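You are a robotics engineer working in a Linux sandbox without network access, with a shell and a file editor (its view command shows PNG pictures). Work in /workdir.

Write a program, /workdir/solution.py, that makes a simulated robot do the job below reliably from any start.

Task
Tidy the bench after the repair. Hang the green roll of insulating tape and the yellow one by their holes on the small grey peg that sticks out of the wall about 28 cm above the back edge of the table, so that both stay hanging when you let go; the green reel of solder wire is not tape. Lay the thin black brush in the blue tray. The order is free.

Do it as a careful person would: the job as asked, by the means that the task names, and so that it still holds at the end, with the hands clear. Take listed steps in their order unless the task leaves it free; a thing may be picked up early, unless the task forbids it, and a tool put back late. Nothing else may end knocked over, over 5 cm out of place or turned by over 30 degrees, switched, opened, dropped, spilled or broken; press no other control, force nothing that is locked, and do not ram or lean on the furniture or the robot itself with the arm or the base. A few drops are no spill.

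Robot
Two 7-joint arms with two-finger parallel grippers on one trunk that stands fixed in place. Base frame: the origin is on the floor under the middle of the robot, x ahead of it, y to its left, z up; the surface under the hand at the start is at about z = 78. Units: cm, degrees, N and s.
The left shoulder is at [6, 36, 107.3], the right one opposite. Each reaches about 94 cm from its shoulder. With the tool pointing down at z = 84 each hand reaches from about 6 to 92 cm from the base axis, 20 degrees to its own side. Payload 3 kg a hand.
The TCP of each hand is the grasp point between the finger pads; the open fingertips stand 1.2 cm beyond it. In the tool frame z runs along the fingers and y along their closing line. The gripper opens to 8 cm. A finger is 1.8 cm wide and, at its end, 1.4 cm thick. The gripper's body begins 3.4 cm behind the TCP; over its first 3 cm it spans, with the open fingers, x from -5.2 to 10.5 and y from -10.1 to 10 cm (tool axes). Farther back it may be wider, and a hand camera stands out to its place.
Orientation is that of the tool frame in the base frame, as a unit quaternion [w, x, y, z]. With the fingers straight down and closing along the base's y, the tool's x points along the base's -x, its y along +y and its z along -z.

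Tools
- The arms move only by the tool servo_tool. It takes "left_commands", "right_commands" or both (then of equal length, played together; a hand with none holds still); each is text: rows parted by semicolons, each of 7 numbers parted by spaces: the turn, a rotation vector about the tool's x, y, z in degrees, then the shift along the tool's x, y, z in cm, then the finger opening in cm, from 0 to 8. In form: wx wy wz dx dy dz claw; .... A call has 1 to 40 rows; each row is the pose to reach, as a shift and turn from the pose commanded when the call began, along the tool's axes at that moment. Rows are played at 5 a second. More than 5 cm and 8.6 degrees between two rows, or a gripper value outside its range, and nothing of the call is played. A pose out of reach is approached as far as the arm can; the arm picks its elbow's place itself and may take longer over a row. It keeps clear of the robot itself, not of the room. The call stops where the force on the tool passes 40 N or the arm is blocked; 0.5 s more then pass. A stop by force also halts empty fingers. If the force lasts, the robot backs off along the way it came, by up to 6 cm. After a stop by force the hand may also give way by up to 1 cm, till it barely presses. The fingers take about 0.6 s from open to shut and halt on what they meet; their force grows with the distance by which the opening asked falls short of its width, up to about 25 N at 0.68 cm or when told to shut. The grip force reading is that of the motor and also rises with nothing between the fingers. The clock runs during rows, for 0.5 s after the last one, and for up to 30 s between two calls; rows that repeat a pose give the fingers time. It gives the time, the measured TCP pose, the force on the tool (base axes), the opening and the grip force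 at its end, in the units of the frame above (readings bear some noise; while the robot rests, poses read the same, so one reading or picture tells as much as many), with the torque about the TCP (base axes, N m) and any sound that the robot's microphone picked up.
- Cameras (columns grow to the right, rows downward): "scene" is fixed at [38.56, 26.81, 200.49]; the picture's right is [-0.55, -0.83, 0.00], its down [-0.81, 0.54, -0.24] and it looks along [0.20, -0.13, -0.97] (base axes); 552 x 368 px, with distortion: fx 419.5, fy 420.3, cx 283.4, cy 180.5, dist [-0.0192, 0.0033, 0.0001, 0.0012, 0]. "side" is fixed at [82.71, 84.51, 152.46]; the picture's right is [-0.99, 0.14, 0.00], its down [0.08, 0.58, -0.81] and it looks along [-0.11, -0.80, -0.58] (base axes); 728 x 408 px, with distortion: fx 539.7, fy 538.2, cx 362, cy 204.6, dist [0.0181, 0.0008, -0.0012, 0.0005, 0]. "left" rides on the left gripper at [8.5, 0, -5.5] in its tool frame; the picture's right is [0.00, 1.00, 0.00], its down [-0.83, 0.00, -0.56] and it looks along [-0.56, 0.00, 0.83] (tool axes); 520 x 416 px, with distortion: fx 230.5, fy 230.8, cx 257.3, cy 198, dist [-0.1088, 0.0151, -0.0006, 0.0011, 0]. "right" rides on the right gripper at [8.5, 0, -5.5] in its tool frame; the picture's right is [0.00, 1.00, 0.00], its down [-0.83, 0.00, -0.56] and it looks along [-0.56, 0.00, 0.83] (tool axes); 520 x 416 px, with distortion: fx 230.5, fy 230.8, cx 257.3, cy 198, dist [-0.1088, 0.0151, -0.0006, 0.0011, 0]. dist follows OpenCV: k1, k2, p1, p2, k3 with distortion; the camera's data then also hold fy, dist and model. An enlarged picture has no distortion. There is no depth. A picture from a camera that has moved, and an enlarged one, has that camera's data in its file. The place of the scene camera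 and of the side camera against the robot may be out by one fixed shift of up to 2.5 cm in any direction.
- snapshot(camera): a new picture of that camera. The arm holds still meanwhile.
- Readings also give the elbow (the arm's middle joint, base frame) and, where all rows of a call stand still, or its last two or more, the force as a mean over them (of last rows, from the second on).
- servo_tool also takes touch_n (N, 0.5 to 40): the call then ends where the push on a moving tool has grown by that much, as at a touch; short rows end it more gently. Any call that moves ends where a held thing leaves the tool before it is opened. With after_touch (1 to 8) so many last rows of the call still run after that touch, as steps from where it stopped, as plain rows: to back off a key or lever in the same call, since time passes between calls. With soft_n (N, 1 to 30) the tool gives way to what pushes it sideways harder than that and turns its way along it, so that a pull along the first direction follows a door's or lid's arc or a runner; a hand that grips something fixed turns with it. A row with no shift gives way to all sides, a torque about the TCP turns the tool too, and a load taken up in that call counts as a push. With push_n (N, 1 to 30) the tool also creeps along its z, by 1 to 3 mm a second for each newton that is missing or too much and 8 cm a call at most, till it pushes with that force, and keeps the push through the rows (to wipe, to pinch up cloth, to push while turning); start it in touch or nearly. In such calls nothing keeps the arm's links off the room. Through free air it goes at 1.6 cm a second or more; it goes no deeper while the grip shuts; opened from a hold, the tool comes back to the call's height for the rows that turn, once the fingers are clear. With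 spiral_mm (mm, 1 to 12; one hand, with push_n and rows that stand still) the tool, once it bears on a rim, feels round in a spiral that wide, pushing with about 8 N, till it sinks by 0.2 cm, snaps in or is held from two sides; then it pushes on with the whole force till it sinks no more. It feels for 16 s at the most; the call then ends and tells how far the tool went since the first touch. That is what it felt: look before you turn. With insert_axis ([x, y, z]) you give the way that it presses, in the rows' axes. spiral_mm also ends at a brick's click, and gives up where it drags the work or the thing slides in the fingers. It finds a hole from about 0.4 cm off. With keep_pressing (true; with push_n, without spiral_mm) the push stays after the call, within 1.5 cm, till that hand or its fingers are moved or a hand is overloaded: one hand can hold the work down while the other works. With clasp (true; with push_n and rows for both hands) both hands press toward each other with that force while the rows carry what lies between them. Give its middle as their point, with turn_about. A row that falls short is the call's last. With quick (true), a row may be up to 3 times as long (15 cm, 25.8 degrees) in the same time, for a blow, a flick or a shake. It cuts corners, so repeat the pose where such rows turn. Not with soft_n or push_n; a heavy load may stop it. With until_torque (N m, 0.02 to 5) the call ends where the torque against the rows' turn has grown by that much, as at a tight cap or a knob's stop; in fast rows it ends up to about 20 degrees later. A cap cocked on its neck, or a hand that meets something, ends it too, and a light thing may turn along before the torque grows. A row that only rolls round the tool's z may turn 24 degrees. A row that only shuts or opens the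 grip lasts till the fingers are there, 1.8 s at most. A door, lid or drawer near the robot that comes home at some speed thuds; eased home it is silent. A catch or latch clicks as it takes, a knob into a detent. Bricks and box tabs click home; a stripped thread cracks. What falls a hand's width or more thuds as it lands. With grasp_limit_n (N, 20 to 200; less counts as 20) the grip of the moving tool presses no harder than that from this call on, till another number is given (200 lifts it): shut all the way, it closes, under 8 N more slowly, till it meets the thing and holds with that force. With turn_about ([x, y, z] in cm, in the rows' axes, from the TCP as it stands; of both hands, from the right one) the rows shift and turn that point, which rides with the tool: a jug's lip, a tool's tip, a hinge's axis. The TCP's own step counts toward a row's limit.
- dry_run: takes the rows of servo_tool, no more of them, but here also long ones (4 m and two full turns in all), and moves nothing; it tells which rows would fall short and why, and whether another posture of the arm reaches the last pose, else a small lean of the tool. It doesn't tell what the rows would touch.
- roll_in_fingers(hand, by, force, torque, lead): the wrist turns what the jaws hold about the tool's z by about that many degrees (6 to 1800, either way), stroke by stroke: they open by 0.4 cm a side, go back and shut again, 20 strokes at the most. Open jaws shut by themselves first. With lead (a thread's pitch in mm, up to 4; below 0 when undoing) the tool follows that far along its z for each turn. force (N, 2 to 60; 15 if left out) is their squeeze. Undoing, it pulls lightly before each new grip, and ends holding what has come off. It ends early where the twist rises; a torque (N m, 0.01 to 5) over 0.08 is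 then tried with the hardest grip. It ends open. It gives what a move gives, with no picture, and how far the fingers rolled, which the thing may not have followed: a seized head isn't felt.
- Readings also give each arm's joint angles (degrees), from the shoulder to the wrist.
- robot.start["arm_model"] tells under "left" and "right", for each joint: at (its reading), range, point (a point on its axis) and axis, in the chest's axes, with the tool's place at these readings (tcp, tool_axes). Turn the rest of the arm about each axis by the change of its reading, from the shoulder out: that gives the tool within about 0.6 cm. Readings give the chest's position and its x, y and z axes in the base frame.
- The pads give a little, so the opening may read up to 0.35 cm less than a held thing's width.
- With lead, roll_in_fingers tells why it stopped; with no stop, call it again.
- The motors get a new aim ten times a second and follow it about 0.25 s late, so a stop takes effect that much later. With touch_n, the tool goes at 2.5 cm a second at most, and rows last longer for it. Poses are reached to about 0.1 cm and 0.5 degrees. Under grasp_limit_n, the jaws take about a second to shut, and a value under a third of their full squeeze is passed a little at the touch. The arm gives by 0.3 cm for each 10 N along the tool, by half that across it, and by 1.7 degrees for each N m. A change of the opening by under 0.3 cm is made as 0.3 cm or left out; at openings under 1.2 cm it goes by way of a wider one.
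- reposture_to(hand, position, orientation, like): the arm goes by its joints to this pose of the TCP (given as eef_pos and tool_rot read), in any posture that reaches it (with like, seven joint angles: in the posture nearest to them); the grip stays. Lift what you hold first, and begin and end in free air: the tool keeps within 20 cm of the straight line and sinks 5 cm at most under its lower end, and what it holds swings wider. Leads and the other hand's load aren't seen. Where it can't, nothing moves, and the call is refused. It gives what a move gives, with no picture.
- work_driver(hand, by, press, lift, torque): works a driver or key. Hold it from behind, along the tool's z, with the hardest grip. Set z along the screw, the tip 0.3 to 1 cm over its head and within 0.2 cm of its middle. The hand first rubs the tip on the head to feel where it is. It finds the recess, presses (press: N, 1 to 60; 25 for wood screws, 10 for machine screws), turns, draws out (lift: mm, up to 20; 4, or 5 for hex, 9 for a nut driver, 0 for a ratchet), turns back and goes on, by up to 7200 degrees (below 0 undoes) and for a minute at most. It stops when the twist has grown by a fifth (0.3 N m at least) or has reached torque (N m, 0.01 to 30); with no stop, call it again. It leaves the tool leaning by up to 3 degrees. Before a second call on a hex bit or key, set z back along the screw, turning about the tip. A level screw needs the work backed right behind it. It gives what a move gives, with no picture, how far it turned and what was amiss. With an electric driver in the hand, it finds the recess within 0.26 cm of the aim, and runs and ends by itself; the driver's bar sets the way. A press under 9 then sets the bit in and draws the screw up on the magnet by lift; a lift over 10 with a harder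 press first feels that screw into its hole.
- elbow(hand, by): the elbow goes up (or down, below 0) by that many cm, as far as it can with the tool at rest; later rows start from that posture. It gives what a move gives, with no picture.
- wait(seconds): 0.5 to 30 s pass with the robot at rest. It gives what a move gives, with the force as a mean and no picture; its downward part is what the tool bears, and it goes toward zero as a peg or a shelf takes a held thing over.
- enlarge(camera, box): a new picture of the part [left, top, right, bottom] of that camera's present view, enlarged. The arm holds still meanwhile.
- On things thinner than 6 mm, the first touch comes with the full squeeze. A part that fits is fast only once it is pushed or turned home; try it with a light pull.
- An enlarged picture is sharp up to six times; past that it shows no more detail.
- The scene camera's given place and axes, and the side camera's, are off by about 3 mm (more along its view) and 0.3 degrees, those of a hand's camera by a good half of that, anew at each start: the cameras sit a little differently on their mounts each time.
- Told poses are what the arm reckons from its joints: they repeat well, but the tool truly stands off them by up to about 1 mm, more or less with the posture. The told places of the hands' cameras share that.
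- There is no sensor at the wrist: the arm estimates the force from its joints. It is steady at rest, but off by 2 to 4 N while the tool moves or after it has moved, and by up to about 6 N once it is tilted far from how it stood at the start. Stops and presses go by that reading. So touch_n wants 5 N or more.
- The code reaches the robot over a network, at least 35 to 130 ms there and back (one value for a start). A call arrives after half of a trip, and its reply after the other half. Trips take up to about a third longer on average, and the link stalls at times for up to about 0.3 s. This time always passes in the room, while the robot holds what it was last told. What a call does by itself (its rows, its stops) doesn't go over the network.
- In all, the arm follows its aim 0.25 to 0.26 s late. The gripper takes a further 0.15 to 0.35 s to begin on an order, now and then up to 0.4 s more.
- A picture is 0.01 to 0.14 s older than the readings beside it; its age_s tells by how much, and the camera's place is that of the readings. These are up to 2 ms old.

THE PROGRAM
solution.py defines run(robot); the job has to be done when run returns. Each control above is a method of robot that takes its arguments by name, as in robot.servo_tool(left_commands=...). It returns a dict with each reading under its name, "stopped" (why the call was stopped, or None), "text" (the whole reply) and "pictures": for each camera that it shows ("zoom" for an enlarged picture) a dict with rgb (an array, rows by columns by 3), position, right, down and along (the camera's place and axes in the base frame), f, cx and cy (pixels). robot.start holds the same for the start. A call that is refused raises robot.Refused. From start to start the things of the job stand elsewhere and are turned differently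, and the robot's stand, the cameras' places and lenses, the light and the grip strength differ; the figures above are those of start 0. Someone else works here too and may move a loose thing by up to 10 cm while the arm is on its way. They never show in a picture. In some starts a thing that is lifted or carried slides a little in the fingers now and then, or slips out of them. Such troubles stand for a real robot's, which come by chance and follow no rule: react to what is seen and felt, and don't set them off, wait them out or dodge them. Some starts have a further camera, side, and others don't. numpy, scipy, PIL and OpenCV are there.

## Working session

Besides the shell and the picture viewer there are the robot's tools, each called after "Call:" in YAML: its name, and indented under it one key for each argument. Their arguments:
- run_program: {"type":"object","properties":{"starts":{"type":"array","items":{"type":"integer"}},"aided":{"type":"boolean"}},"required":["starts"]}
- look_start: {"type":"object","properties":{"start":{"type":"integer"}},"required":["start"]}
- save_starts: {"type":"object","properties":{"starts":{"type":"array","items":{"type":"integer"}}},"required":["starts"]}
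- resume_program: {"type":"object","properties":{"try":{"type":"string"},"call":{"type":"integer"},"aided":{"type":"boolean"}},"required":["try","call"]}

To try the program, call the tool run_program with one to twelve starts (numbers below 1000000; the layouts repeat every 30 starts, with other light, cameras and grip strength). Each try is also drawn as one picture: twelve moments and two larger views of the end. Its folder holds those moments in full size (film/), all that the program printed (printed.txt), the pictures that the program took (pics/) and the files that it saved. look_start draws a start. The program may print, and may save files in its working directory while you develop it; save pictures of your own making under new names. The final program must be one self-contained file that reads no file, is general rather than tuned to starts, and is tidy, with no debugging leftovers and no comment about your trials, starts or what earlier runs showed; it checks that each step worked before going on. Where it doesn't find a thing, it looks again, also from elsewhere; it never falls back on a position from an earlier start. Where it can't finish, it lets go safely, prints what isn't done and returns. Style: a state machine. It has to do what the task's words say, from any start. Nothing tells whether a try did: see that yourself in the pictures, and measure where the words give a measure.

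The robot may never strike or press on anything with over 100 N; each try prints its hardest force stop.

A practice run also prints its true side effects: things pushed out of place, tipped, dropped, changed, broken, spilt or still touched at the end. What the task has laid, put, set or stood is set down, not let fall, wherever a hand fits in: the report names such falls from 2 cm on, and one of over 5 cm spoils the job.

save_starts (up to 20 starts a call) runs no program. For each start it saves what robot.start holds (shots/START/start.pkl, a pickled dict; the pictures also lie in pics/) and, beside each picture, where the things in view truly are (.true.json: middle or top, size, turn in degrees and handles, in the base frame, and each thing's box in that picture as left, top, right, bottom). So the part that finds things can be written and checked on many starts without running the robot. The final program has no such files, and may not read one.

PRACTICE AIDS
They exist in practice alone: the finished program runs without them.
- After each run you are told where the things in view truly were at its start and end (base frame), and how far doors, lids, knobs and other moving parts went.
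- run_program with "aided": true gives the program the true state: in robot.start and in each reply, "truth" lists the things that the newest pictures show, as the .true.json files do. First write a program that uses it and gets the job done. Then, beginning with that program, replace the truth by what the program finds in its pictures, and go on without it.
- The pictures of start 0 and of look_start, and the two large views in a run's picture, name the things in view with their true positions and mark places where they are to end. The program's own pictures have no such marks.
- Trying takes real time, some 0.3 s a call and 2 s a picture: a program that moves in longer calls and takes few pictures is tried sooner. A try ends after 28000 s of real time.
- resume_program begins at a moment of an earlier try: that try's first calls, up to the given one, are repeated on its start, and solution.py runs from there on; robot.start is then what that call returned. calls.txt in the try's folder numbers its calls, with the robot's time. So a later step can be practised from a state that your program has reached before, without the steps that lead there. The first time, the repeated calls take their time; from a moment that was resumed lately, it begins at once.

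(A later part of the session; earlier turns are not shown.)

Call:
run_program:
  starts: [1,2,4,8,12,15]
  aided: true

```text
start 1: the program ran to its end; ended at 180 s after 144 calls; force stops 0; side effects: none; picture: runs/008_start1/film.png
truly, at the start (base frame, cm): insulating tape middle [74.5, 16.5, 78.9], turned -90.0 degrees; tape peg top [101.0, 25.0, 106.5], turned -90.0 degrees; insulating tape middle [66.5, 16.0, 78.9], turned -90.0 degrees; anti-static brush middle [32.0, 12.9, 78.7], turned -30.0 degrees; parts tray top [32.0, -37.0, 78.3], turned 0.0 degrees; yellow and red screwdriver middle [58.8, -9.3, 80.8], turned -75.0 degrees; remote list key middle [52.3, -9.8, 79.7], slid to -0.0 (shut 0.0, open 0.1); remote number seven key middle [53.4, -9.7, 79.7], slid to -0.0 (shut 0.0, open 0.1); remote number four key middle [54.6, -9.5, 79.7], slid to -0.0 (shut 0.0, open 0.1); remote number zero key middle [52.5, -11.4, 79.7], slid to -0.0 (shut 0.0, open 0.1); remote number eight key middle [53.6, -11.2, 79.7], slid to -0.0 (shut 0.0, open 0.1); remote number one key middle [55.7, -9.4, 79.7], slid to -0.0 (shut 0.0, open 0.1); remote number five key middle [54.7, -11.1, 79.7], slid to -0.0 (shut 0.0, open 0.1); remote number two key middle [55.9, -11.0, 79.7], slid to -0.0 (shut 0.0, open 0.1); remote last key middle [52.7, -13.0, 79.7], slid to -0.0 (shut 0.0, open 0.1); remote number nine key middle [53.8, -12.8, 79.7], slid to -0.0 (shut 0.0, open 0.1)
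truly, at the end (base frame, cm): insulating tape middle [102.7, 25.0, 104.7], turned 82.0 degrees; tape peg top [101.0, 25.0, 106.5], turned -90.0 degrees; insulating tape middle [100.4, 25.0, 104.9], turned 76.0 degrees; anti-static brush middle [32.1, -34.8, 79.1], turned -150.0 degrees; parts tray top [32.0, -37.0, 78.3], turned 0.0 degrees; ultrasonic bath lid middle [57.6, 65.0, 90.1], turned to -0.0 degrees (shut 0.0, open 105.0); heating plate middle [56.0, 33.5, 81.5], turned -90.0 degrees; charger start key middle [47.3, -46.3, 79.7], slid to -0.0 (shut 0.0, open 0.2); battery charger middle [53.5, -43.5, 79.9], turned -90.0 degrees; heating plate dial middle [48.6, 27.3, 81.1], turned to 0.0 degrees (shut 0.0, open 270.0); spare phone battery middle [50.0, -34.4, 78.2], turned -88.0 degrees; green circuit board middle [49.5, 50.5, 78.1], turned -10.0 degrees; soldering iron middle [62.4, -58.5, 82.1], turned 90.0 degrees; soldering iron lead middle [58.8, -52.6, 78.8]; polishing sponge middle [33.0, 45.0, 78.9]; spare phone battery middle [32.0, -42.0, 78.6], turned 2.0 degrees
truly, parts that move: remote list key slides from 0 (shut) to 1 (open) mm: -0 at the start, -0 to -0 on the way, -0 at the end; remote number seven key slides from 0 (shut) to 1 (open) mm: -0 at the start, -0 to -0 on the way, -0 at the end; remote number four key slides from 0 (shut) to 1 (open) mm: -0 at the start, -0 to -0 on the way, -0 at the end; remote number zero key slides from 0 (shut) to 1 (open) mm: -0 at the start, -0 to -0 on the way, -0 at the end; remote number eight key slides from 0 (shut) to 1 (open) mm: -0 at the start, -0 to -0 on the way, -0 at the end; remote number one key slides from 0 (shut) to 1 (open) mm: -0 at the start, -0 to -0 on the way, -0 at the end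; remote number five key slides from 0 (shut) to 1 (open) mm: -0 at the start, -0 to -0 on the way, -0 at the end; remote number two key slides from 0 (shut) to 1 (open) mm: -0 at the start, -0 to -0 on the way, -0 at the end

start 2: the program ran to its end; ended at 192 s after 162 calls; force stops 0; side effects: none; picture: runs/008_start2/film.png
truly, at the start (base frame, cm): insulating tape middle [74.5, 21.5, 78.9], turned -90.0 degrees; tape peg top [101.0, 30.0, 106.5], turned -90.0 degrees; insulating tape middle [66.5, 21.0, 78.9], turned -90.0 degrees; anti-static brush middle [30.3, -11.9, 78.7], turned -13.0 degrees; parts tray top [32.0, -32.0, 78.3], turned 0.0 degrees; heating plate middle [56.0, 38.5, 81.5], turned -90.0 degrees; cell tester slider middle [52.3, 24.4, 80.7], slid to -0.0 (shut 0.0, open 0.4); heating plate dial middle [48.6, 32.3, 81.1], turned to 0.0 degrees (shut 0.0, open 270.0); spray bottle trigger middle [92.5, 45.7, 100.5], turned to -0.0 degrees (shut 0.0, open 20.0); triple-a cell middle [59.5, 21.5, 78.9], turned -90.0 degrees; triple-a cell middle [61.2, 21.5, 78.9], turned -90.0 degrees; triple-a cell middle [57.8, 21.5, 78.9], turned -90.0 degrees; cell dish middle [59.5, 21.5, 78.7], turned -90.0 degrees; cell tester middle [50.5, 21.5, 79.4], turned -90.0 degrees; yellow and red screwdriver middle [58.8, -4.3, 80.8], turned -75.0 degrees; press crank middle [81.5, 54.9, 90.2], turned to 0.0 degrees (shut 0.0, open 1440.0)
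truly, at the end (base frame, cm): insulating tape middle [102.5, 30.0, 104.7], turned 83.0 degrees; tape peg top [101.0, 30.0, 106.5], turned -90.0 degrees; insulating tape middle [100.4, 30.0, 104.9], turned -15.0 degrees; anti-static brush middle [37.0, -31.4, 79.1], turned 89.0 degrees; parts tray top [32.0, -32.0, 78.3], turned 0.0 degrees; heating plate middle [56.0, 38.5, 81.5], turned -90.0 degrees; heating plate dial middle [48.6, 32.3, 81.1], turned to 0.0 degrees (shut 0.0, open 270.0); charger start key middle [47.3, -41.3, 79.7], slid to -0.0 (shut 0.0, open 0.2); battery charger middle [53.5, -38.5, 79.9], turned -90.0 degrees; soldering iron middle [62.4, -53.5, 82.1], turned 90.0 degrees; soldering iron lead middle [58.8, -47.6, 78.8]; cell tester slider middle [52.3, 24.4, 80.7], slid to -0.0 (shut 0.0, open 0.4); ultrasonic bath lid middle [57.6, 70.0, 90.1], turned to -0.0 degrees (shut 0.0, open 105.0); spare phone battery middle [50.0, -29.4, 78.2], turned -88.0 degrees; green circuit board middle [49.5, 55.5, 78.1], turned -10.0 degrees; polishing sponge middle [33.0, 50.0, 78.9]
truly, parts that move: cell tester slider slides from 0 (shut) to 4 (open) mm: -0 at the start, -0 to -0 on the way, -0 at the end; heating plate dial turns from 0 (shut) to 270 (open) degrees: 0 at the start, 0 to 0 on the way, 0 at the end; spray bottle trigger turns from 0 (shut) to 20 (open) degrees: -0 at the start, -0 to -0 on the way, -0 at the end; press crank turns from 0 (shut) to 1440 (open) degrees: 0 at the start, 0 to 0 on the way, 0 at the end; charger start key slides from 0 (shut) to 2 (open) mm: -0 at the start, -0 to -0 on the way, -0 at the end; label printer key slides from 0 (shut) to 2 (open) mm: -0 at the start, -0 to -0 on the way, -0 at the end;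 remote power key slides from 0 (shut) to 1 (open) mm: -0 at the start, -0 to -0 on the way, -0 at the end; remote news key slides from 0 (shut) to 1 (open) mm: -0 at the start, -0 to -0 on the way, -0 at the end
Setback with the green roll: it is no longer where it was seen.

start 4: the program ran to its end; ended at 250 s after 195 calls; force stops 0; side effects: none; picture: runs/008_start4/film.png
truly, at the start (base frame, cm): insulating tape middle [74.5, 26.5, 78.9], turned -90.0 degrees; tape peg top [101.0, 35.0, 106.5], turned -90.0 degrees; insulating tape middle [66.5, 26.0, 78.9], turned -90.0 degrees; anti-static brush middle [21.1, 12.3, 78.7], turned 83.0 degrees; parts tray top [32.0, -27.0, 78.3], turned 0.0 degrees; heating plate dial middle [48.6, 37.3, 81.1], turned to 0.0 degrees (shut 0.0, open 270.0); heating plate middle [56.0, 43.5, 81.5], turned -90.0 degrees; cell tester slider middle [52.3, 29.4, 80.7], slid to -0.0 (shut 0.0, open 0.4); yellow and red screwdriver middle [58.8, 0.7, 80.8], turned -75.0 degrees; remote number six key middle [54.9, -2.7, 79.7], slid to -0.0 (shut 0.0, open 0.1); remote number nine key middle [53.8, -2.8, 79.7], slid to -0.0 (shut 0.0, open 0.1); remote last key middle [52.7, -3.0, 79.7], slid to -0.0 (shut 0.0, open 0.1); remote channel down key middle [58.5, -2.2, 79.7], slid to -0.0 (shut 0.0, open 0.1); remote number five key middle [54.7, -1.1, 79.7], slid to -0.0 (shut 0.0, open 0.1); remote number eight key middle [53.6, -1.2, 79.7], slid to -0.0 (shut 0.0, open 0.1); remote number zero key middle [52.5, -1.4, 79.7], slid to -0.0 (shut 0.0, open 0.1)
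truly, at the end (base frame, cm): insulating tape middle [102.5, 35.0, 104.7], turned -83.0 degrees; tape peg top [101.0, 35.0, 106.5], turned -90.0 degrees; insulating tape middle [100.4, 35.0, 104.9], turned -75.0 degrees; anti-static brush middle [36.7, -24.9, 79.1], turned 90.0 degrees; parts tray top [32.0, -27.0, 78.3], turned 0.0 degrees; heating plate dial middle [48.6, 37.3, 81.1], turned to 0.0 degrees (shut 0.0, open 270.0); heating plate middle [56.0, 43.5, 81.5], turned -90.0 degrees; soldering iron middle [62.4, -48.5, 82.1], turned 90.0 degrees; charger start key middle [47.3, -36.3, 79.7], slid to -0.0 (shut 0.0, open 0.2); cell tester slider middle [52.3, 29.4, 80.7], slid to -0.0 (shut 0.0, open 0.4); battery charger middle [53.5, -33.5, 79.9], turned -90.0 degrees; soldering iron lead middle [58.8, -42.6, 78.8]; cell tester middle [50.5, 26.5, 79.4], turned -90.0 degrees; soldering iron stand middle [60.9, -48.5, 80.8], turned 90.0 degrees; triple-a cell middle [57.8, 26.5, 78.9], turned -90.0 degrees; spare phone battery middle [50.0, -24.4, 78.2], turned -88.0 degrees
truly, parts that move: heating plate dial turns from 0 (shut) to 270 (open) degrees: 0 at the start, 0 to 0 on the way, 0 at the end; cell tester slider slides from 0 (shut) to 4 (open) mm: -0 at the start, -0 to -0 on the way, -0 at the end; remote number six key slides from 0 (shut) to 1 (open) mm: -0 at the start, -0 to -0 on the way, -0 at the end; remote number nine key slides from 0 (shut) to 1 (open) mm: -0 at the start, -0 to -0 on the way, -0 at the end; remote last key slides from 0 (shut) to 1 (open) mm: -0 at the start, -0 to -0 on the way, -0 at the end; remote channel down key slides from 0 (shut) to 1 (open) mm: -0 at the start, -0 to -0 on the way, -0 at the end; remote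 number five key slides from 0 (shut) to 1 (open) mm: -0 at the start, -0 to -0 on the way, -0 at the end; remote number eight key slides from 0 (shut) to 1 (open) mm: -0 at the start, -0 to -0 on the way, -0 at the end
Setback with the yellow roll: it is no longer where it was seen.
Setback with the brush: it is no longer where it was seen.

start 8: the program ran to its end; ended at 203 s after 167 calls; force stops 0; side effects: none; picture: runs/008_start8/film.png
truly, at the start (base frame, cm): insulating tape middle [74.5, 16.5, 78.9], turned -90.0 degrees; tape peg top [101.0, 25.0, 106.5], turned -90.0 degrees; insulating tape middle [66.5, 16.0, 78.9], turned -90.0 degrees; anti-static brush middle [28.6, 0.9, 78.7], turned 140.0 degrees; parts tray top [32.0, -37.0, 78.3], turned 0.0 degrees; heating plate dial middle [48.6, 27.3, 81.1], turned to 0.0 degrees (shut 0.0, open 270.0); heating plate middle [56.0, 33.5, 81.5], turned -90.0 degrees; yellow and red screwdriver middle [58.8, -9.3, 80.8], turned -75.0 degrees; cell tester slider middle [52.3, 19.4, 80.7], slid to -0.0 (shut 0.0, open 0.4); remote number three key middle [56.0, -12.6, 79.7], slid to -0.0 (shut 0.0, open 0.1); remote number two key middle [55.9, -11.0, 79.7], slid to -0.0 (shut 0.0, open 0.1); remote number six key middle [54.9, -12.7, 79.7], slid to -0.0 (shut 0.0, open 0.1); remote number five key middle [54.7, -11.1, 79.7], slid to -0.0 (shut 0.0, open 0.1); remote text key middle [57.3, -12.4, 79.7], slid to -0.0 (shut 0.0, open 0.1); remote number nine key middle [53.8, -12.8, 79.7], slid to -0.0 (shut 0.0, open 0.1); remote number eight key middle [53.6, -11.2, 79.7], slid to -0.0 (shut 0.0, open 0.1)
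truly, at the end (base frame, cm): insulating tape middle [102.4, 25.0, 104.7], turned 83.0 degrees; tape peg top [101.0, 25.0, 106.5], turned -90.0 degrees; insulating tape middle [100.3, 25.0, 104.9], turned 74.0 degrees; anti-static brush middle [36.4, -35.9, 79.1], turned 91.0 degrees; parts tray top [32.0, -37.0, 78.3], turned 0.0 degrees; ultrasonic bath lid middle [57.6, 65.0, 90.1], turned to -0.0 degrees (shut 0.0, open 105.0); heating plate middle [56.0, 33.5, 81.5], turned -90.0 degrees; charger start key middle [47.3, -46.3, 79.7], slid to -0.0 (shut 0.0, open 0.2); battery charger middle [53.5, -43.5, 79.9], turned -90.0 degrees; heating plate dial middle [48.6, 27.3, 81.1], turned to 0.0 degrees (shut 0.0, open 270.0); spare phone battery middle [50.0, -34.4, 78.2], turned -88.0 degrees; green circuit board middle [49.5, 50.5, 78.1], turned -10.0 degrees; soldering iron middle [62.4, -58.5, 82.1], turned 90.0 degrees; polishing sponge middle [33.0, 45.0, 78.9]; soldering iron lead middle [58.8, -52.6, 78.8]; spare phone battery middle [32.0, -42.0, 78.6], turned 2.0 degrees
truly, parts that move: heating plate dial turns from 0 (shut) to 270 (open) degrees: 0 at the start, 0 to 0 on the way, 0 at the end; cell tester slider slides from 0 (shut) to 4 (open) mm: -0 at the start, -0 to -0 on the way, -0 at the end; remote number three key slides from 0 (shut) to 1 (open) mm: -0 at the start, -0 to -0 on the way, -0 at the end; remote number two key slides from 0 (shut) to 1 (open) mm: -0 at the start, -0 to -0 on the way, -0 at the end; remote number six key slides from 0 (shut) to 1 (open) mm: -0 at the start, -0 to -0 on the way, -0 at the end; remote number five key slides from 0 (shut) to 1 (open) mm: -0 at the start, -0 to -0 on the way, -0 at the end;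 remote text key slides from 0 (shut) to 1 (open) mm: -0 at the start, -0 to -0 on the way, -0 at the end; remote number nine key slides from 0 (shut) to 1 (open) mm: -0 at the start, -0 to -0 on the way, -0 at the end
Setback with the yellow roll: it is not seen to be in the fingers as it was gripped.

start 12: the program ran to its end; ended at 219 s after 187 calls; force stops 0; side effects: none; picture: runs/008_start12/film.png
truly, at the start (base frame, cm): insulating tape middle [74.5, 16.5, 78.9], turned -90.0 degrees; tape peg top [101.0, 25.0, 106.5], turned -90.0 degrees; insulating tape middle [66.5, 16.0, 78.9], turned -90.0 degrees; anti-static brush middle [24.2, 3.2, 78.7], turned 117.0 degrees; parts tray top [32.0, -37.0, 78.3], turned 0.0 degrees; heating plate middle [56.0, 33.5, 81.5], turned -90.0 degrees
truly, at the end (base frame, cm): insulating tape middle [102.5, 25.0, 104.7], turned 87.0 degrees; tape peg top [101.0, 25.0, 106.5], turned -90.0 degrees; insulating tape middle [100.3, 25.0, 104.9], turned 77.0 degrees; anti-static brush middle [31.3, -34.8, 79.1], turned -29.0 degrees; parts tray top [32.0, -37.0, 78.3], turned 0.0 degrees; ultrasonic bath lid middle [57.6, 65.0, 90.1], turned to -0.0 degrees (shut 0.0, open 105.0); heating plate middle [56.0, 33.5, 81.5], turned -90.0 degrees; charger start key middle [47.3, -46.3, 79.7], slid to -0.0 (shut 0.0, open 0.2); battery charger middle [53.5, -43.5, 79.9], turned -90.0 degrees; heating plate dial middle [48.6, 27.3, 81.1], turned to 0.0 degrees (shut 0.0, open 270.0); spare phone battery middle [50.0, -34.4, 78.2], turned -88.0 degrees; green circuit board middle [49.5, 50.5, 78.1], turned -10.0 degrees; soldering iron middle [62.4, -58.5, 82.1], turned 90.0 degrees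; polishing sponge middle [33.0, 45.0, 78.9]; soldering iron lead middle [58.8, -52.6, 78.8]; spare phone battery middle [32.0, -42.0, 78.6], turned 2.0 degrees
truly, parts that move: charger start key slides from 0 (shut) to 2 (open) mm: -0 at the start, -0 to -0 on the way, -0 at the end; spray bottle trigger turns from 0 (shut) to 20 (open) degrees: -0 at the start, -0 to -0 on the way, -0 at the end; press crank turns from 0 (shut) to 1440 (open) degrees: 0 at the start, 0 to 0 on the way, 0 at the end; press platen slides from 0 (shut) to 24 (open) mm: 0 at the start, 0 to 0 on the way, 0 at the end; label printer key slides from 0 (shut) to 2 (open) mm: -0 at the start, -0 to -0 on the way, -0 at the end; cell tester slider slides from 0 (shut) to 4 (open) mm: -0 at the start, -0 to -0 on the way, -0 at the end; remote power key slides from 0 (shut) to 1 (open) mm: -0 at the start, -0 to -0 on the way, -0 at the end; remote news key slides from 0 (shut) to 1 (open) mm: -0 at the start, -0 to -0 on the way, -0 at the end
Setback with the green roll: it is no longer where it was seen.
Setback with the yellow roll: stopped in row 5 (left hand): the held thing left the tool.

start 15: the program ran to its end; ended at 428 s after 362 calls; force stops 0; side effects: none; picture: runs/008_start15/film.png
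truly, at the start (base frame, cm): insulating tape middle [74.5, 16.5, 78.9], turned -90.0 degrees; tape peg top [101.0, 25.0, 106.5], turned -90.0 degrees; insulating tape middle [66.5, 16.0, 78.9], turned -90.0 degrees; anti-static brush middle [33.0, -11.6, 78.7], turned 31.0 degrees; parts tray top [32.0, -37.0, 78.3], turned 0.0 degrees; heating plate middle [56.0, 33.5, 81.5], turned -90.0 degrees; heating plate dial middle [48.6, 27.3, 81.1], turned to 0.0 degrees (shut 0.0, open 270.0); remote last key middle [52.7, -13.0, 79.7], slid to -0.0 (shut 0.0, open 0.1); remote number nine key middle [53.8, -12.8, 79.7], slid to -0.0 (shut 0.0, open 0.1); remote number zero key middle [52.5, -11.4, 79.7], slid to -0.0 (shut 0.0, open 0.1); yellow and red screwdriver middle [58.8, -9.3, 80.8], turned -75.0 degrees; remote number six key middle [54.9, -12.7, 79.7], slid to -0.0 (shut 0.0, open 0.1); remote number eight key middle [53.6, -11.2, 79.7], slid to -0.0 (shut 0.0, open 0.1); remote number five key middle [54.7, -11.1, 79.7], slid to -0.0 (shut 0.0, open 0.1); remote list key middle [52.3, -9.8, 79.7], slid to -0.0 (shut 0.0, open 0.1); remote number seven key middle [53.4, -9.6, 79.7], slid to -0.0 (shut 0.0, open 0.1)
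truly, at the end (base frame, cm): insulating tape middle [102.5, 25.0, 104.7], turned 18.0 degrees; tape peg top [101.0, 25.0, 106.5], turned -90.0 degrees; insulating tape middle [100.4, 25.0, 104.9], turned -86.0 degrees; anti-static brush middle [36.6, -39.8, 79.1], turned -90.0 degrees; parts tray top [32.0, -37.0, 78.3], turned 0.0 degrees; ultrasonic bath lid middle [57.6, 65.0, 90.1], turned to -0.0 degrees (shut 0.0, open 105.0); heating plate middle [56.0, 33.5, 81.5], turned -90.0 degrees; charger start key middle [47.3, -46.3, 79.7], slid to -0.0 (shut 0.0, open 0.2); battery charger middle [53.5, -43.5, 79.9], turned -90.0 degrees; heating plate dial middle [48.6, 27.3, 81.1], turned to 0.0 degrees (shut 0.0, open 270.0); spare phone battery middle [50.0, -34.4, 78.2], turned -88.0 degrees; green circuit board middle [49.5, 50.5, 78.1], turned -10.0 degrees; soldering iron middle [62.4, -58.5, 82.1], turned 90.0 degrees; polishing sponge middle [33.0, 45.0, 78.9]; soldering iron lead middle [58.8, -52.6, 78.8]; spare phone battery middle [32.0, -42.0, 78.6], turned 2.0 degrees
truly, parts that move: heating plate dial turns from 0 (shut) to 270 (open) degrees: 0 at the start, 0 to 0 on the way, 0 at the end; remote last key slides from 0 (shut) to 1 (open) mm: -0 at the start, -0 to -0 on the way, -0 at the end; remote number nine key slides from 0 (shut) to 1 (open) mm: -0 at the start, -0 to -0 on the way, -0 at the end; remote number zero key slides from 0 (shut) to 1 (open) mm: -0 at the start, -0 to -0 on the way, -0 at the end; remote number six key slides from 0 (shut) to 1 (open) mm: -0 at the start, -0 to -0 on the way, -0 at the end; remote number eight key slides from 0 (shut) to 1 (open) mm: -0 at the start, -0 to -0 on the way, -0 at the end;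 remote number five key slides from 0 (shut) to 1 (open) mm: -0 at the start, -0 to -0 on the way, -0 at the end; remote list key slides from 0 (shut) to 1 (open) mm: -0 at the start, -0 to -0 on the way, -0 at the end
Setback with the yellow roll: it sits askew or too far out in the fingers to be hung.
Setback with the yellow roll: stopped in row 6 (left hand): the held thing left the tool.
Setback with the yellow roll: stopped in row 4 (left hand): the held thing left the tool.
Setback with the yellow roll: stopped in row 4 (left hand): the held thing left the tool.
Setback with the yellow roll: stopped in row 4 (left hand): the held thing left the tool.
Setback with the yellow roll: stopped in row 5 (left hand): the held thing left the tool.
Setback with the yellow roll: it sits askew or too far out in the fingers to be hung.
Setback with the yellow roll: it is not seen to be in the fingers as it was gripped.
```

```bash
cd /workdir; cat > dev/lg.sh <<'EOF'
#!/bin/bash
# lg.sh run [from-pattern] : compact log (no plain look moves)
awk '/^STATE/{s=$2} !( (s ~ /find_|check_/) && /servo/ && !/stopped/ )' /workdir/runs/$1/log.txt | sed -E 's/ \[(-?[0-9]+, ){6}-?[0-9]+\]//; s/ +/ /g' | cut -c1-170
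EOF
chmod +x dev/lg.sh; dev/lg.sh 008_start15 | sed -n '/find_roll the yellow/,$p' | grep -v 'next_task' | head -190
```

```text
STATE find_roll the yellow roll
 found [66.61 16.03 78.9 ] [ 0. -0. 1.] 1.0
STATE grip_roll the yellow roll
 plan [66.61 16.03 79.55] yaw -15 z [-0. 0. -1.] 8.0 cost 0.33
 #70 servo l 77.1 [66.61, 15.99, 94.61] w 8.0 F [-0.6, -0.1, -0.3] 
 #71 servo l 78.2 [66.61, 16.06, 88.52] w 8.0 F [1.6, -0.8, 0.1] 
 see [66.75 16.08 78.9 ] [ 0. -0. 1.] 0.83 tool [-0.1 0.09 9.62]
 #73 servo l 82.6 [66.73, 16.12, 79.57] w 8.0 F [0.2, -0.4, 0.5] 
 see [66.62 16.02 78.9 ] [ 0. -0. 1.] 0.83 tool [ 0.08 -0.12 0.67]
 #75 servo l 84.4 [66.77, 16.1, 79.58] w 5.95 F [1.0, 0.1, 1.5] 
 truth insu[66.6, 16.1, 79.0]/-90/0
 #76 servo l 86.0 [66.57, 16.14, 88.5] w 5.95 F [0.1, -0.6, -1.1] 
 truth insu[66.4, 16.1, 87.8]/-90/1
 truth insu[66.4, 16.2, 87.8]/-90/1
 see [66.53 16.16 87.64] [0.03 0. 1. ] 0.84 tool [0.05 0.01 0.86]
 #78 servo l 87.5 [66.57, 15.97, 94.57] w 5.95 F [1.1, -0.8, -1.5] 
 truth insu[66.4, 16.0, 93.9]/-90/1
STATE carry_roll the yellow roll
 #79 servo l 90.0 [78.35, 21.4, 102.87] w 5.94 F [-0.4, 0.5, -1.8] 
 truth insu[78.7, 21.1, 101.6]/-33/28
 #80 servo l 92.3 [86.41, 23.48, 108.8] w 5.9 F [0.1, 0.5, -1.0] 
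 truth insu[87.7, 23.0, 107.8]/23/50
 #81 servo l 93.5 [93.31, 25.37, 108.68] w 5.9 F [-1.4, 1.2, -1.2] 
 truth insu[94.8, 24.9, 108.2]/40/70
 truth insu[94.8, 24.8, 108.1]/39/70
 see [ 95.07 25.22 107.99] [-0.94 -0.03 0.35] 0.94 tool [0.13 0.05 1.89]
!! SETBACK CARRY_ROLL it sits askew or too far out in the fingers to be hung
STATE recover the yellow roll
 #83 servo l 94.5 [93.33, 25.38, 108.55] w 5.9 F [-1.4, 0.0, -2.3] 
 truth insu[94.9, 24.9, 108.1]/39/70
 #84 servo l 96.0 [86.32, 23.51, 108.85] w 5.9 F [0.5, 0.8, -1.4] 
 truth insu[87.6, 23.0, 107.9]/23/50
 #85 servo l 97.6 [80.92, 22.11, 104.71] w 4.94 F [-1.0, 0.9, -0.2] stopped in row 6 (left hand): the held thing left the tool; the commanded pose is now the measured one
 truth insu[80.6, 26.3, 81.1]/81/90
!! SETBACK RECOVER stopped in row 6 (left hand): the held thing left the tool
STATE recover the yellow roll
 #86 servo l 98.9 [80.92, 22.08, 104.71] w 0.0 F [-0.7, 0.2, 0.0] 
 truth insu[80.5, 25.5, 81.1]/80/90
 #87 servo l 100.0 [80.92, 22.08, 104.71] w 2.0 F [-0.6, 0.2, -0.2] 
 #88 servo l 101.3 [78.37, 21.4, 102.86] w 2.0 F [-0.2, -0.2, -1.4] 
STATE find_roll the yellow roll
 found [80.73 25.6 80.73] [ 0.98 -0.18 0.01] 0.93
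STATE grip_roll the yellow roll
 plan [80.72 25.6 81.38] yaw -10 z [ 0.01 -0. -1. ] 8.0 cost 2.9
 #108 servo l 122.3 [76.05, 25.51, 96.31] w 7.95 F [0.7, -0.3, 0.1] 
 #109 servo l 123.8 [80.62, 25.71, 90.34] w 7.95 F [0.5, 0.1, -0.8] 
 see [80.71 25.61 80.73] [ 0.98 -0.18 0.01] 0.98 tool [ 0.05 -0.06 9.61]
 #111 servo l 128.1 [80.73, 25.7, 81.38] w 7.95 F [0.8, -0.5, -0.8] 
 see [80.72 25.61 80.73] [ 0.98 -0.17 0.01] 0.87 tool [-0. -0.1 0.65]
 #113 servo l 130.0 [80.73, 25.71, 81.39] w 6.1 F [0.8, -0.4, -0.9] 
 truth insu[80.5, 25.7, 81.1]/80/90
 #114 servo l 131.2 [80.65, 25.68, 88.44] w 4.61 F [0.6, 0.0, 0.2] stopped in row 4 (left hand): the held thing left the tool; the commanded pose is now the measured one
 truth insu[80.3, 24.0, 81.1]/-100/90
!! SETBACK GRIP_ROLL stopped in row 4 (left hand): the held thing left the tool
STATE recover the yellow roll
 #115 servo l 132.4 [80.64, 25.68, 88.4] w 0.0 F [-0.1, -0.7, -1.1] 
 truth insu[80.3, 23.9, 81.1]/-96/90
 #116 servo l 133.6 [80.64, 25.68, 88.4] w 2.0 F [-0.1, -0.6, -0.8] 
 #117 servo l 134.3 [80.63, 25.7, 90.24] w 2.0 F [0.8, 0.2, -1.5] 
 #118 servo l 135.7 [75.99, 25.5, 96.32] w 2.0 F [-0.2, -0.3, -0.5] 
 #119 servo l 138.9 [48.12, 41.5, 117.33] w 8.0 F [0.4, 0.7, -0.9] 
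STATE find_roll the yellow roll
 found [80.56 23.97 80.8 ] [ 0.99 -0.11 0.02] 0.93
STATE grip_roll the yellow roll
 plan [80.55 23.97 81.45] yaw -6 z [ 0.02 -0. -1. ] 8.0 cost 2.87
 #139 servo l 161.8 [76.1, 23.88, 96.39] w 8.0 F [0.8, 0.0, 0.2] 
 #140 servo l 163.1 [80.36, 23.98, 90.39] w 8.0 F [0.4, 0.3, -0.8] 
 see [80.55 24. 80.8 ] [ 0.99 -0.11 0.02] 1.0 tool [-0. -0.01 9.59]
 #142 servo l 167.5 [80.55, 24.1, 81.48] w 8.0 F [1.2, -0.6, -0.4] 
 see [80.49 24.04 80.8 ] [ 0.99 -0.11 0.02] 0.89 tool [ 0.07 -0.06 0.68]
 #144 servo l 169.2 [80.53, 24.07, 81.48] w 6.06 F [-0.3, -1.1, -0.6] 
 truth insu[80.3, 24.1, 81.1]/-97/90
 #145 servo l 170.7 [80.39, 23.96, 88.5] w 1.06 F [0.0, -0.1, -0.8] stopped in row 4 (left hand): the held thing left the tool; the commanded pose is now the measured one
 truth insu[80.0, 22.2, 81.1]/-97/90
!! SETBACK GRIP_ROLL stopped in row 4 (left hand): the held thing left the tool
STATE recover the yellow roll
 #146 servo l 171.5 [80.38, 24.0, 88.54] w 0.0 F [-0.1, -0.9, -1.3] 
 #147 servo l 172.6 [80.38, 23.99, 88.54] w 2.0 F [0.1, -0.8, -1.3] 
 #148 servo l 173.5 [80.37, 23.97, 90.38] w 2.0 F [1.0, 0.2, -0.4] 
 #149 servo l 175.1 [76.1, 23.88, 96.33] w 2.0 F [0.3, 0.8, -0.5] 
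STATE find_roll the yellow roll
 found [80.21 22.23 80.87] [ 0.99 -0.12 0.02] 0.9
STATE grip_roll the yellow roll
 plan [80.2 22.23 81.52] yaw -7 z [ 0.02 -0. -1. ] 8.0 cost 2.91
 #169 servo l 195.7 [75.98, 22.25, 96.47] w 8.0 F [0.1, -0.9, 0.0] 
 #170 servo l 196.8 [80.07, 22.25, 90.6] w 8.0 F [-0.1, -0.7, 1.1] 
 see [80.18 22.25 80.87] [ 0.99 -0.12 0.02] 1.0 tool [0.05 0. 9.73]
 #172 servo l 201.3 [80.14, 22.27, 81.52] w 8.0 F [1.1, 0.1, -0.6] 
 see [80.11 22.31 80.87] [ 0.99 -0.12 0.02] 0.85 tool [0.05 0.04 0.65]
 #174 servo l 203.2 [80.13, 22.26, 81.52] w 5.95 F [1.0, 0.0, -0.6] 
 truth insu[80.0, 22.2, 81.0]/-97/90
 #175 servo l 204.5 [80.08, 22.26, 88.0] w 3.81 F [1.4, -0.4, -1.0] stopped in row 4 (left hand): the held thing left the tool; the commanded pose is now the measured one
 truth insu[80.1, 22.6, 81.1]/-97/90
!! SETBACK GRIP_ROLL stopped in row 4 (left hand): the held thing left the tool
STATE recover the yellow roll
 #176 servo l 205.2 [80.07, 22.26, 88.0] w 0.0 F [1.1, -0.2, -0.8] 
 #177 servo l 206.2 [80.07, 22.26, 87.99] w 2.0 F [1.2, -0.7, -0.7] 
 #178 servo l 207.9 [80.07, 22.25, 90.54] w 2.0 F [1.0, -0.7, -0.3] 
 #179 servo l 209.4 [76.03, 22.17, 96.48] w 2.0 F [-0.3, -0.2, 0.3] 
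STATE find_roll the yellow roll
 found [80.34 22.64 80.81] [ 0.99 -0.13 0.02] 0.91
STATE grip_roll the yellow roll
 plan [80.32 22.64 81.46] yaw -7 z [ 0.02 -0. -1. ] 8.0 cost 2.89
 #199 servo l 231.0 [75.97, 22.59, 96.52] w 8.0 F [0.5, -0.2, 0.8] 
 #200 servo l 232.9 [80.13, 22.7, 90.38] w 8.0 F [0.6, -0.2, -1.0] 
 see [80.33 22.63 80.81] [ 0.99 -0.12 0.02] 1.0 tool [-0.06 -0.03 9.57]
 #202 servo l 237.2 [80.3, 22.73, 81.51] w 8.0 F [0.1, 0.3, -0.4] 
 see [80.23 22.72 80.81] [ 0.99 -0.13 0.02] 0.88 tool [ 0.08 -0.02 0.7 ]
 #204 servo l 239.1 [80.3, 22.74, 81.5] w 6.02 F [0.4, 0.5, -0.5] 
 truth insu[80.1, 22.7, 81.1]/-97/90
 #205 servo l 240.5 [80.17, 22.66, 89.22] w 3.01 F [0.3, -1.1, -0.8] stopped in row 5 (left hand): the held thing left the tool; the commanded pose is now the measured on
 truth insu[79.3, 20.6, 81.1]/-102/90
!! SETBACK GRIP_ROLL stopped in row 5 (left hand): the held thing left the tool
STATE recover the yellow roll
 #206 servo l 241.8 [80.17, 22.67, 89.22] w 0.0 F [-0.2, -1.2, -0.6] 
 #207 servo l 242.9 [80.17, 22.67, 89.22] w 2.0 F [-0.1, -1.4, -0.7] 
 #208 servo l 243.7 [80.12, 22.67, 90.31] w 2.0 F [0.2, -0.7, -0.4] 
 #209 servo l 245.1 [76.03, 22.6, 96.51] w 2.0 F [1.3, -0.2, -0.5] 
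 #210 servo l 248.4 [47.94, 41.3, 117.43] w 8.0 F [0.2, -0.5, -0.8] 
STATE find_roll the yellow roll
 found [79.59 20.53 80.84] [ 0.98 -0.2 0.04] 0.83
STATE grip_roll the yellow roll
 plan [79.56 20.53 81.49] yaw -12 z [ 0.03 -0.01 -1. ] 8.0 cost 2.92
 #230 servo l 269.4 [76.06, 20.6, 96.38] w 8.0 F [0.4, 0.1, 0.4] 
 #231 servo l 270.6 [79.27, 20.58, 90.52] w 8.0 F [0.1, -0.4, 0.2] 
 see [79.51 20.63 80.84] [ 0.98 -0.21 0.03] 0.97 tool [0.1 0.1 9.68]
 #233 servo l 274.9 [79.51, 20.72, 81.47] w 8.0 F [0.9, -0.2, 0.1] 
 see [79.53 20.62 80.84] [ 0.98 -0.21 0.03] 0.86 tool [-0.02 -0.09 0.63]
 #235 servo l 276.8 [79.51, 20.71, 81.45] w 6.02 F [1.0, -0.6, 0.2] 
 truth insu[79.4, 20.7, 81.1]/-102/91
 #236 servo l 278.4 [79.19, 20.59, 90.42] w 6.02 F [0.8, -1.1, -0.7] 
 truth insu[79.0, 20.6, 90.0]/-102/91
 see [79.74 20.54 89.32] [ 0.97 -0.21 -0.1 ] 0.89 tool [-0.51 0.06 1.12]
!! SETBACK GRIP_ROLL it sits askew or too far out in the fingers to be hung
STATE recover the yellow roll
 #238 servo l 279.3 [79.27, 20.51, 90.49] w 6.02 F [0.4, -1.0, -1.0] 
 truth insu[79.1, 20.5, 90.1]/-102/91
 #239 servo l 280.7 [75.96, 20.63, 96.3] w 6.02 F [1.5, -0.1, -1.3] 
 truth insu[75.8, 20.6, 95.9]/-102/90
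STATE put_down the yellow roll
 #240 dry left hand would fall short: row 1, 2, 3 (row 1: the arm is stretched; short by 0.6 cm and 8.0 degrees; another posture of the arm reaches the last pose)
 truth insu[75.8, 20.6, 96.0]/-102/90
 #241 dry left hand would fall short: row 1, 2, 3 (row 1: the arm is stretched; short by 0.3 cm and 8.0 degrees; no clear posture reaches the last pose from here; it does
 #242 dry left hand would fall short: row 1, 2, 3 (row 1: the arm is stretched; short by 0.3 cm and 9.0 degrees; no clear posture reaches the last pose from here; it does
 #243 dry left hand would fall short: row 1, 2, 3 (row 1: the arm is stretched; short by 0.2 cm and 8.0 degrees; another posture of the arm reaches the last pose)
 #244 dry left hand would fall short: row 2, 3 (row 2: the arm is stretched; short by 6.9 cm and 0.0 degrees; another posture of the arm reaches the last pose)
 #245 dry left hand would fall short: row 2, 3 (row 2: the arm is stretched; short by 5.8 cm and 2.0 degrees; another posture of the arm reaches the last pose)
 plan [74.12 23.4 82.38] yaw -60 z [-0.25 0.43 -0.87] 8.0 cost 4.15
 #247 servo l 284.0 [76.0, 19.46, 96.27] w 6.02 F [0.4, -0.5, -0.3] 
 truth insu[75.8, 19.7, 96.0]/-145/123
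 #248 servo l 285.1 [75.66, 20.69, 87.61] w 6.02 F [0.6, -1.1, 0.5] 
 truth insu[75.5, 21.0, 87.4]/-145/122
 #249 servo l 288.1 [74.08, 23.55, 82.39] w 6.02 F [1.0, -1.3, 0.0] 
 truth insu[73.9, 23.8, 82.1]/-145/123
 #250 servo l 289.3 [74.09, 23.55, 82.41] w 8.0 F [1.0, -1.5, 0.2] 
 truth insu[75.2, 21.7, 78.9]/-137/180
 #251 servo l 290.6 [75.67, 20.63, 87.5] w 8.0 F [0.7, -0.7, 0.9] 
 #252 servo l 292.3 [76.02, 19.42, 96.31] w 8.0 F [0.9, -1.0, -0.5] 
STATE find_roll the yellow roll
 found [75.4 21.72 78.9 ] [-0. -0. 1.] 1.0
STATE grip_roll the yellow roll
 plan [75.4 21.72 79.55] yaw 0 z [ 0. 0. -1.] 8.0 cost 0.16
 #266 servo l 306.0 [75.46, 21.81, 94.56] w 8.0 F [1.2, 0.9, -0.4] 
 #267 servo l 307.1 [75.41, 21.75, 88.59] w 8.0 F [1.6, -0.7, -0.7] 
 see [75.46 21.78 78.9 ] [-0. -0. 1.] 1.0 tool [0.01 0.04 9.69]
 #269 servo l 311.4 [75.45, 21.75, 79.44] w 8.0 F [1.6, -1.0, -0.4] 
 see [75.27 21.8 78.9 ] [ 0. -0. 1.] 1.0 tool [0.18 0.05 0.54]
 #271 servo l 313.3 [75.44, 21.75, 79.49] w 5.95 F [0.9, -0.2, -0.5] 
 truth insu[75.2, 21.7, 79.0]/-136/180
 #272 servo l 314.8 [75.42, 21.78, 88.61] w 5.26 F [1.1, 0.1, -0.7] 
 truth insu[75.3, 21.9, 78.9]/-134/180
 see [78.31 22.11 82.86] [-0.96 -0.29 0. ] 0.05 tool [-2.89 0.3 5.75]
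!! SETBACK GRIP_ROLL it is not seen to be in the fingers as it was gripped
STATE recover the yellow roll
 #274 servo l 315.4 [75.42, 21.78, 88.61] w 0.1 F [1.3, 0.0, -0.4] stopped in row 1 (left hand): the held thing left the tool; the commanded pose is now the measured one
 #275 servo l 316.6 [75.42, 21.78, 88.61] w 2.0 F [1.0, 0.0, -0.5] 
 #276 servo l 317.8 [75.46, 21.8, 94.61] w 2.0 F [0.6, 0.0, -0.6] 
STATE find_roll the yellow roll
 found [75.5 21.9 78.9] [-0. -0. 1.] 1.0
STATE grip_roll the yellow roll
 plan [75.5 21.9 79.55] yaw 0 z [ 0. 0. -1.] 8.0 cost 0.07
 #290 servo l 330.8 [75.57, 21.93, 94.65] w 8.0 F [-0.3, 0.1, -0.2] 
 #291 servo l 332.0 [75.59, 21.91, 88.6] w 8.0 F [0.6, -0.9, -0.2] 
 see [75.49 21.99 78.9 ] [ 0. -0. 1.] 1.0 tool [0.1 0.08 9.7 ]
 #293 servo l 336.3 [75.45, 22.02, 79.56] w 8.0 F [-0.3, -0.8, 0.6] 
 see [75.34 21.91 78.9 ] [0. 0. 1.] 1.0 tool [ 0.11 -0.11 0.66]
 #295 servo l 338.5 [75.44, 22.04, 79.55] w 5.95 F [-0.1, -1.6, 0.5] 
 truth insu[75.3, 22.0, 79.0]/-135/180
 #296 servo l 340.1 [75.57, 21.86, 88.51] w 5.95 F [1.5, -0.5, -1.3] 
 truth insu[75.4, 21.8, 87.9]/-135/180
```

```bash
cd /workdir; for s in 2 4 8 12; do echo == $s; dev/lg.sh 008_start$s | grep -B6 -A0 'SETBACK' | cut -c1-150; dev/lg.sh 008_start$s | grep -E 'found|plan|tray|peg \[|dry' | cut -c1-120; done
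```

```text
== 2
 #30 servo l 28.7 [74.64, 21.39, 94.48] w 8.0 F [0.1, -1.6, -0.9] 
 #31 servo l 29.6 [74.63, 21.34, 88.67] w 8.0 F [-0.1, -0.5, 0.2] 
 see [74.72 21.44 78.9 ] [0. 0. 1.] 1.0 tool [-0.05 0.08 9.77]
 #33 servo l 33.9 [74.79, 21.36, 81.09] w 8.0 F [-0.8, -1.1, 0.5] stopped in row 8 (left hand): the force on the tool changed by as much as was asked;
 truth insu[74.0, 18.5, 78.9]/-90/0
 see [74.64 19.51 78.9 ] [0. 0. 1.] 0.11 tool [ 0.61 -1.73 2.21]
!! SETBACK GRIP_ROLL it is no longer where it was seen
 peg [104.88 30.05 106.03] [-1. 0.006 -0.001] 0.92
 found [74.63 21.39 78.9 ] [0. 0. 1.] 1.0
 plan [74.63 21.39 79.55] yaw 15 z [-0. -0. -1.] 8.0 cost 0.09
 found [74.11 18.42 78.9 ] [ 0. -0. 1.] 1.0
 plan [74.11 18.42 79.55] yaw -45 z [-0. 0. -1.] 8.0 cost 0.18
 found [66.64 20.9 78.9 ] [ 0. -0. 1.] 1.0
 plan [66.64 20.9 79.55] yaw 0 z [-0. 0. -1.] 8.0 cost 0.35
STATE find_tray the brush
 tray [ 31.75 -31.75 81.5 ] [ 1. -0.017 0. ] 0.87
 found [ 30.18 -11.74 78.8 ] [ 0.97 -0.24 -0. ] 0.92
 plan [ 30.67 -11.86 79.4 ] yaw -14 z [-0. 0. -1.] 3.6 cost 0.28
 plan [ 36.96 -31.04 79.65] yaw 89 z [ 0. 0. -1.] 1.9 cost 0.71
== 4
 #70 servo l 81.9 [66.58, 25.86, 94.66] w 7.94 F [-0.7, 0.5, 1.7] 
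 #71 servo l 83.1 [66.47, 25.8, 88.54] w 7.94 F [-1.5, 0.0, 1.5] 
 see [66.57 25.79 78.9 ] [ 0. -0. 1.] 0.9 tool [-0.06 -0. 9.64]
 #73 servo l 87.6 [66.56, 25.78, 79.52] w 7.94 F [0.1, -0.1, 2.0] 
 truth insu[74.1, 28.4, 78.9]/-90/0
 see [69.25 27.37 78.9 ] [ 0. -0. 1.] 0.03 tool [-1.56 2.71 0.61]
!! SETBACK GRIP_ROLL it is no longer where it was seen
--
 plan [21.21 14.28 79.4 ] yaw 83 z [-0. -0. -1.] 3.6 cost 2.96
 #144 servo r 177.4 [21.18, 14.32, 94.38] w 3.6 F [1.0, 0.8, -0.7] 
 #145 servo r 178.4 [21.24, 14.31, 88.34] w 3.6 F [-0.3, 0.8, 0.9] 
 see [21.18 12.34 78.8 ] [0.12 0.99 0. ] 0.98 tool [ 1.94 -0.12 9.55]
 #147 servo r 182.9 [21.44, 14.61, 79.44] w 3.6 F [-0.5, 1.5, 0.0] 
 see [21.23 13.21 78.8 ] [0.12 0.99 0. ] 0.93 tool [1.42 0.05 0.63]
!! SETBACK GRIP_BRUSH it is no longer where it was seen
 peg [104.69 34.85 106.07] [-1. 0.006 -0.001] 0.93
 found [74.47 26.28 78.9 ] [ 0. -0. 1.] 1.0
 plan [74.47 26.28 79.55] yaw 15 z [-0. 0. -1.] 8.0 cost 0.12
 found [66.47 25.8 78.9 ] [ 0. -0. 1.] 0.99
 plan [66.47 25.8 79.55] yaw -30 z [-0. 0. -1.] 8.0 cost 0.67
 found [74.02 28.17 78.9 ] [ 0. -0. 1.] 1.0
 plan [74.02 28.17 79.55] yaw 15 z [-0. 0. -1.] 8.0 cost 0.1
STATE find_tray the brush
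 tray [ 31.85 -27.2 81.5 ] [1. 0. 0.] 0.85
 found [20.95 12. 78.8 ] [ 0.12 0.99 -0. ] 0.99
 plan [21.21 14.28 79.4 ] yaw 83 z [-0. -0. -1.] 3.6 cost 2.96
STATE find_tray the brush
 tray [ 31.85 -27.2 81.5 ] [1. 0. 0.] 0.85
 found [20.95 11.95 78.8 ] [0.12 0.99 0. ] 0.99
 plan [20.77 10.46 79.4 ] yaw 83 z [ 0. 0. -1.] 3.6 cost 9.08
 plan [ 36.65 -26.4 79.65] yaw 90 z [ 0. 0. -1.] 1.9 cost 1.55
== 8
 #75 servo l 87.0 [66.48, 15.95, 79.58] w 5.96 F [1.1, -0.4, -1.8] 
 truth insu[66.5, 15.9, 79.0]/-90/0
 #76 servo l 88.5 [66.43, 15.94, 88.52] w 6.0 F [0.1, -1.5, -1.4] 
 truth insu[66.4, 16.1, 79.0]/-90/0
 truth insu[66.5, 16.2, 78.9]/-90/0
 see [64.35 17.39 89.74] [-0.9 -0.34 0.28] 0.04 tool [ 2.38 0.85 -1.23]
!! SETBACK GRIP_ROLL it is not seen to be in the fingers as it was gripped
 peg [104.79 25.04 105.95] [-1. 0.005 -0.002] 0.96
 found [74.39 16.39 78.9 ] [ 0. -0. 1.] 1.0
 plan [74.39 16.39 79.55] yaw -15 z [-0. 0. -1.] 8.0 cost 0.09
 found [66.39 15.85 78.9 ] [0. 0. 1.] 0.97
 plan [66.39 15.85 79.55] yaw -15 z [-0. -0. -1.] 8.0 cost 0.34
 found [66.34 16.02 78.9 ] [0. 0. 1.] 0.98
 plan [66.34 16.02 79.55] yaw -15 z [-0. -0. -1.] 8.0 cost 0.06
STATE find_tray the brush
 tray [ 31.85 -37.2 81.5 ] [1. 0. 0.] 0.84
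 found [28.61 0.63 78.11] [-0.76 0.65 -0.02] 0.71
 plan [28.22 0.96 79.37] yaw 140 z [ 0.01 -0.01 -1. ] 3.6 cost 0.71
 #156 dry right hand would fall short: row 1, 2 (row 1: the arm would meet the robot's body; short by 4.7 cm and 16.0 de
 plan [ 36.65 -35.6 80.45] yaw 90 z [ 0. 0. -1.] 1.9 cost 1.36
== 12
 #30 servo l 29.3 [74.25, 16.21, 94.6] w 8.0 F [0.1, 1.1, -1.7] 
 #31 servo l 30.4 [74.36, 16.31, 88.59] w 8.0 F [1.3, 0.0, -0.4] 
 see [74.32 16.41 78.9 ] [-0. 0. 1.] 0.97 tool [0.07 0.09 9.69]
 #33 servo l 34.5 [74.33, 16.38, 81.13] w 8.0 F [2.5, 0.2, 0.0] stopped in row 8 (left hand): the force on the tool changed by as much as was asked; t
 truth insu[73.7, 13.6, 78.9]/-91/0
 see [74.56 14.21 78.9 ] [-0. 0. 1.] 0.1 tool [-0.79 -2.03 2.23]
!! SETBACK GRIP_ROLL it is no longer where it was seen
--
 #93 servo l 104.2 [66.49, 15.86, 79.54] w 8.0 F [0.3, 0.5, -0.6] 
 see [66.55 15.94 78.9 ] [-0. -0. 1.] 0.9 tool [-0.06 0.08 0.64]
 #95 servo l 106.2 [66.49, 15.86, 79.53] w 6.12 F [0.4, 0.8, -1.1] 
 truth insu[66.5, 15.8, 79.0]/-90/0
 #96 servo l 107.8 [66.31, 15.87, 87.78] w 2.57 F [1.6, 0.6, -1.7] stopped in row 5 (left hand): the held thing left the tool; the commanded pose is n
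 truth insu[66.6, 15.6, 78.9]/-90/0
!! SETBACK GRIP_ROLL stopped in row 5 (left hand): the held thing left the tool
 peg [104.7 24.84 106.15] [-1. 0.019 -0.001] 0.85
 found [74.28 16.27 78.9 ] [-0. -0. 1.] 1.0
 plan [74.28 16.27 79.55] yaw -15 z [ 0. 0. -1.] 8.0 cost 0.04
 found [73.47 13.37 78.9 ] [-0. -0. 1.] 1.0
 plan [73.47 13.37 79.55] yaw -45 z [ 0. 0. -1.] 8.0 cost 0.14
 found [66.27 15.78 78.9 ] [ 0. -0. 1.] 0.98
 plan [66.27 15.78 79.55] yaw 0 z [-0. 0. -1.] 8.0 cost 0.12
 found [66.41 15.33 78.9 ] [ 0. -0. 1.] 0.98
 plan [66.41 15.33 79.55] yaw -30 z [-0. 0. -1.] 8.0 cost 0.21
STATE find_tray the brush
 tray [ 32. -37.05 81.5 ] [1. 0. 0.] 0.86
 found [24.21 3.12 78.8 ] [-0.46 0.89 0. ] 0.99
 plan [23.98 3.56 79.4 ] yaw 117 z [-0. 0. -1.] 3.6 cost 2.45
 plan [ 32. -35.05 79.65] yaw -30 z [ 0. 0. -1.] 1.9 cost 1.8
```

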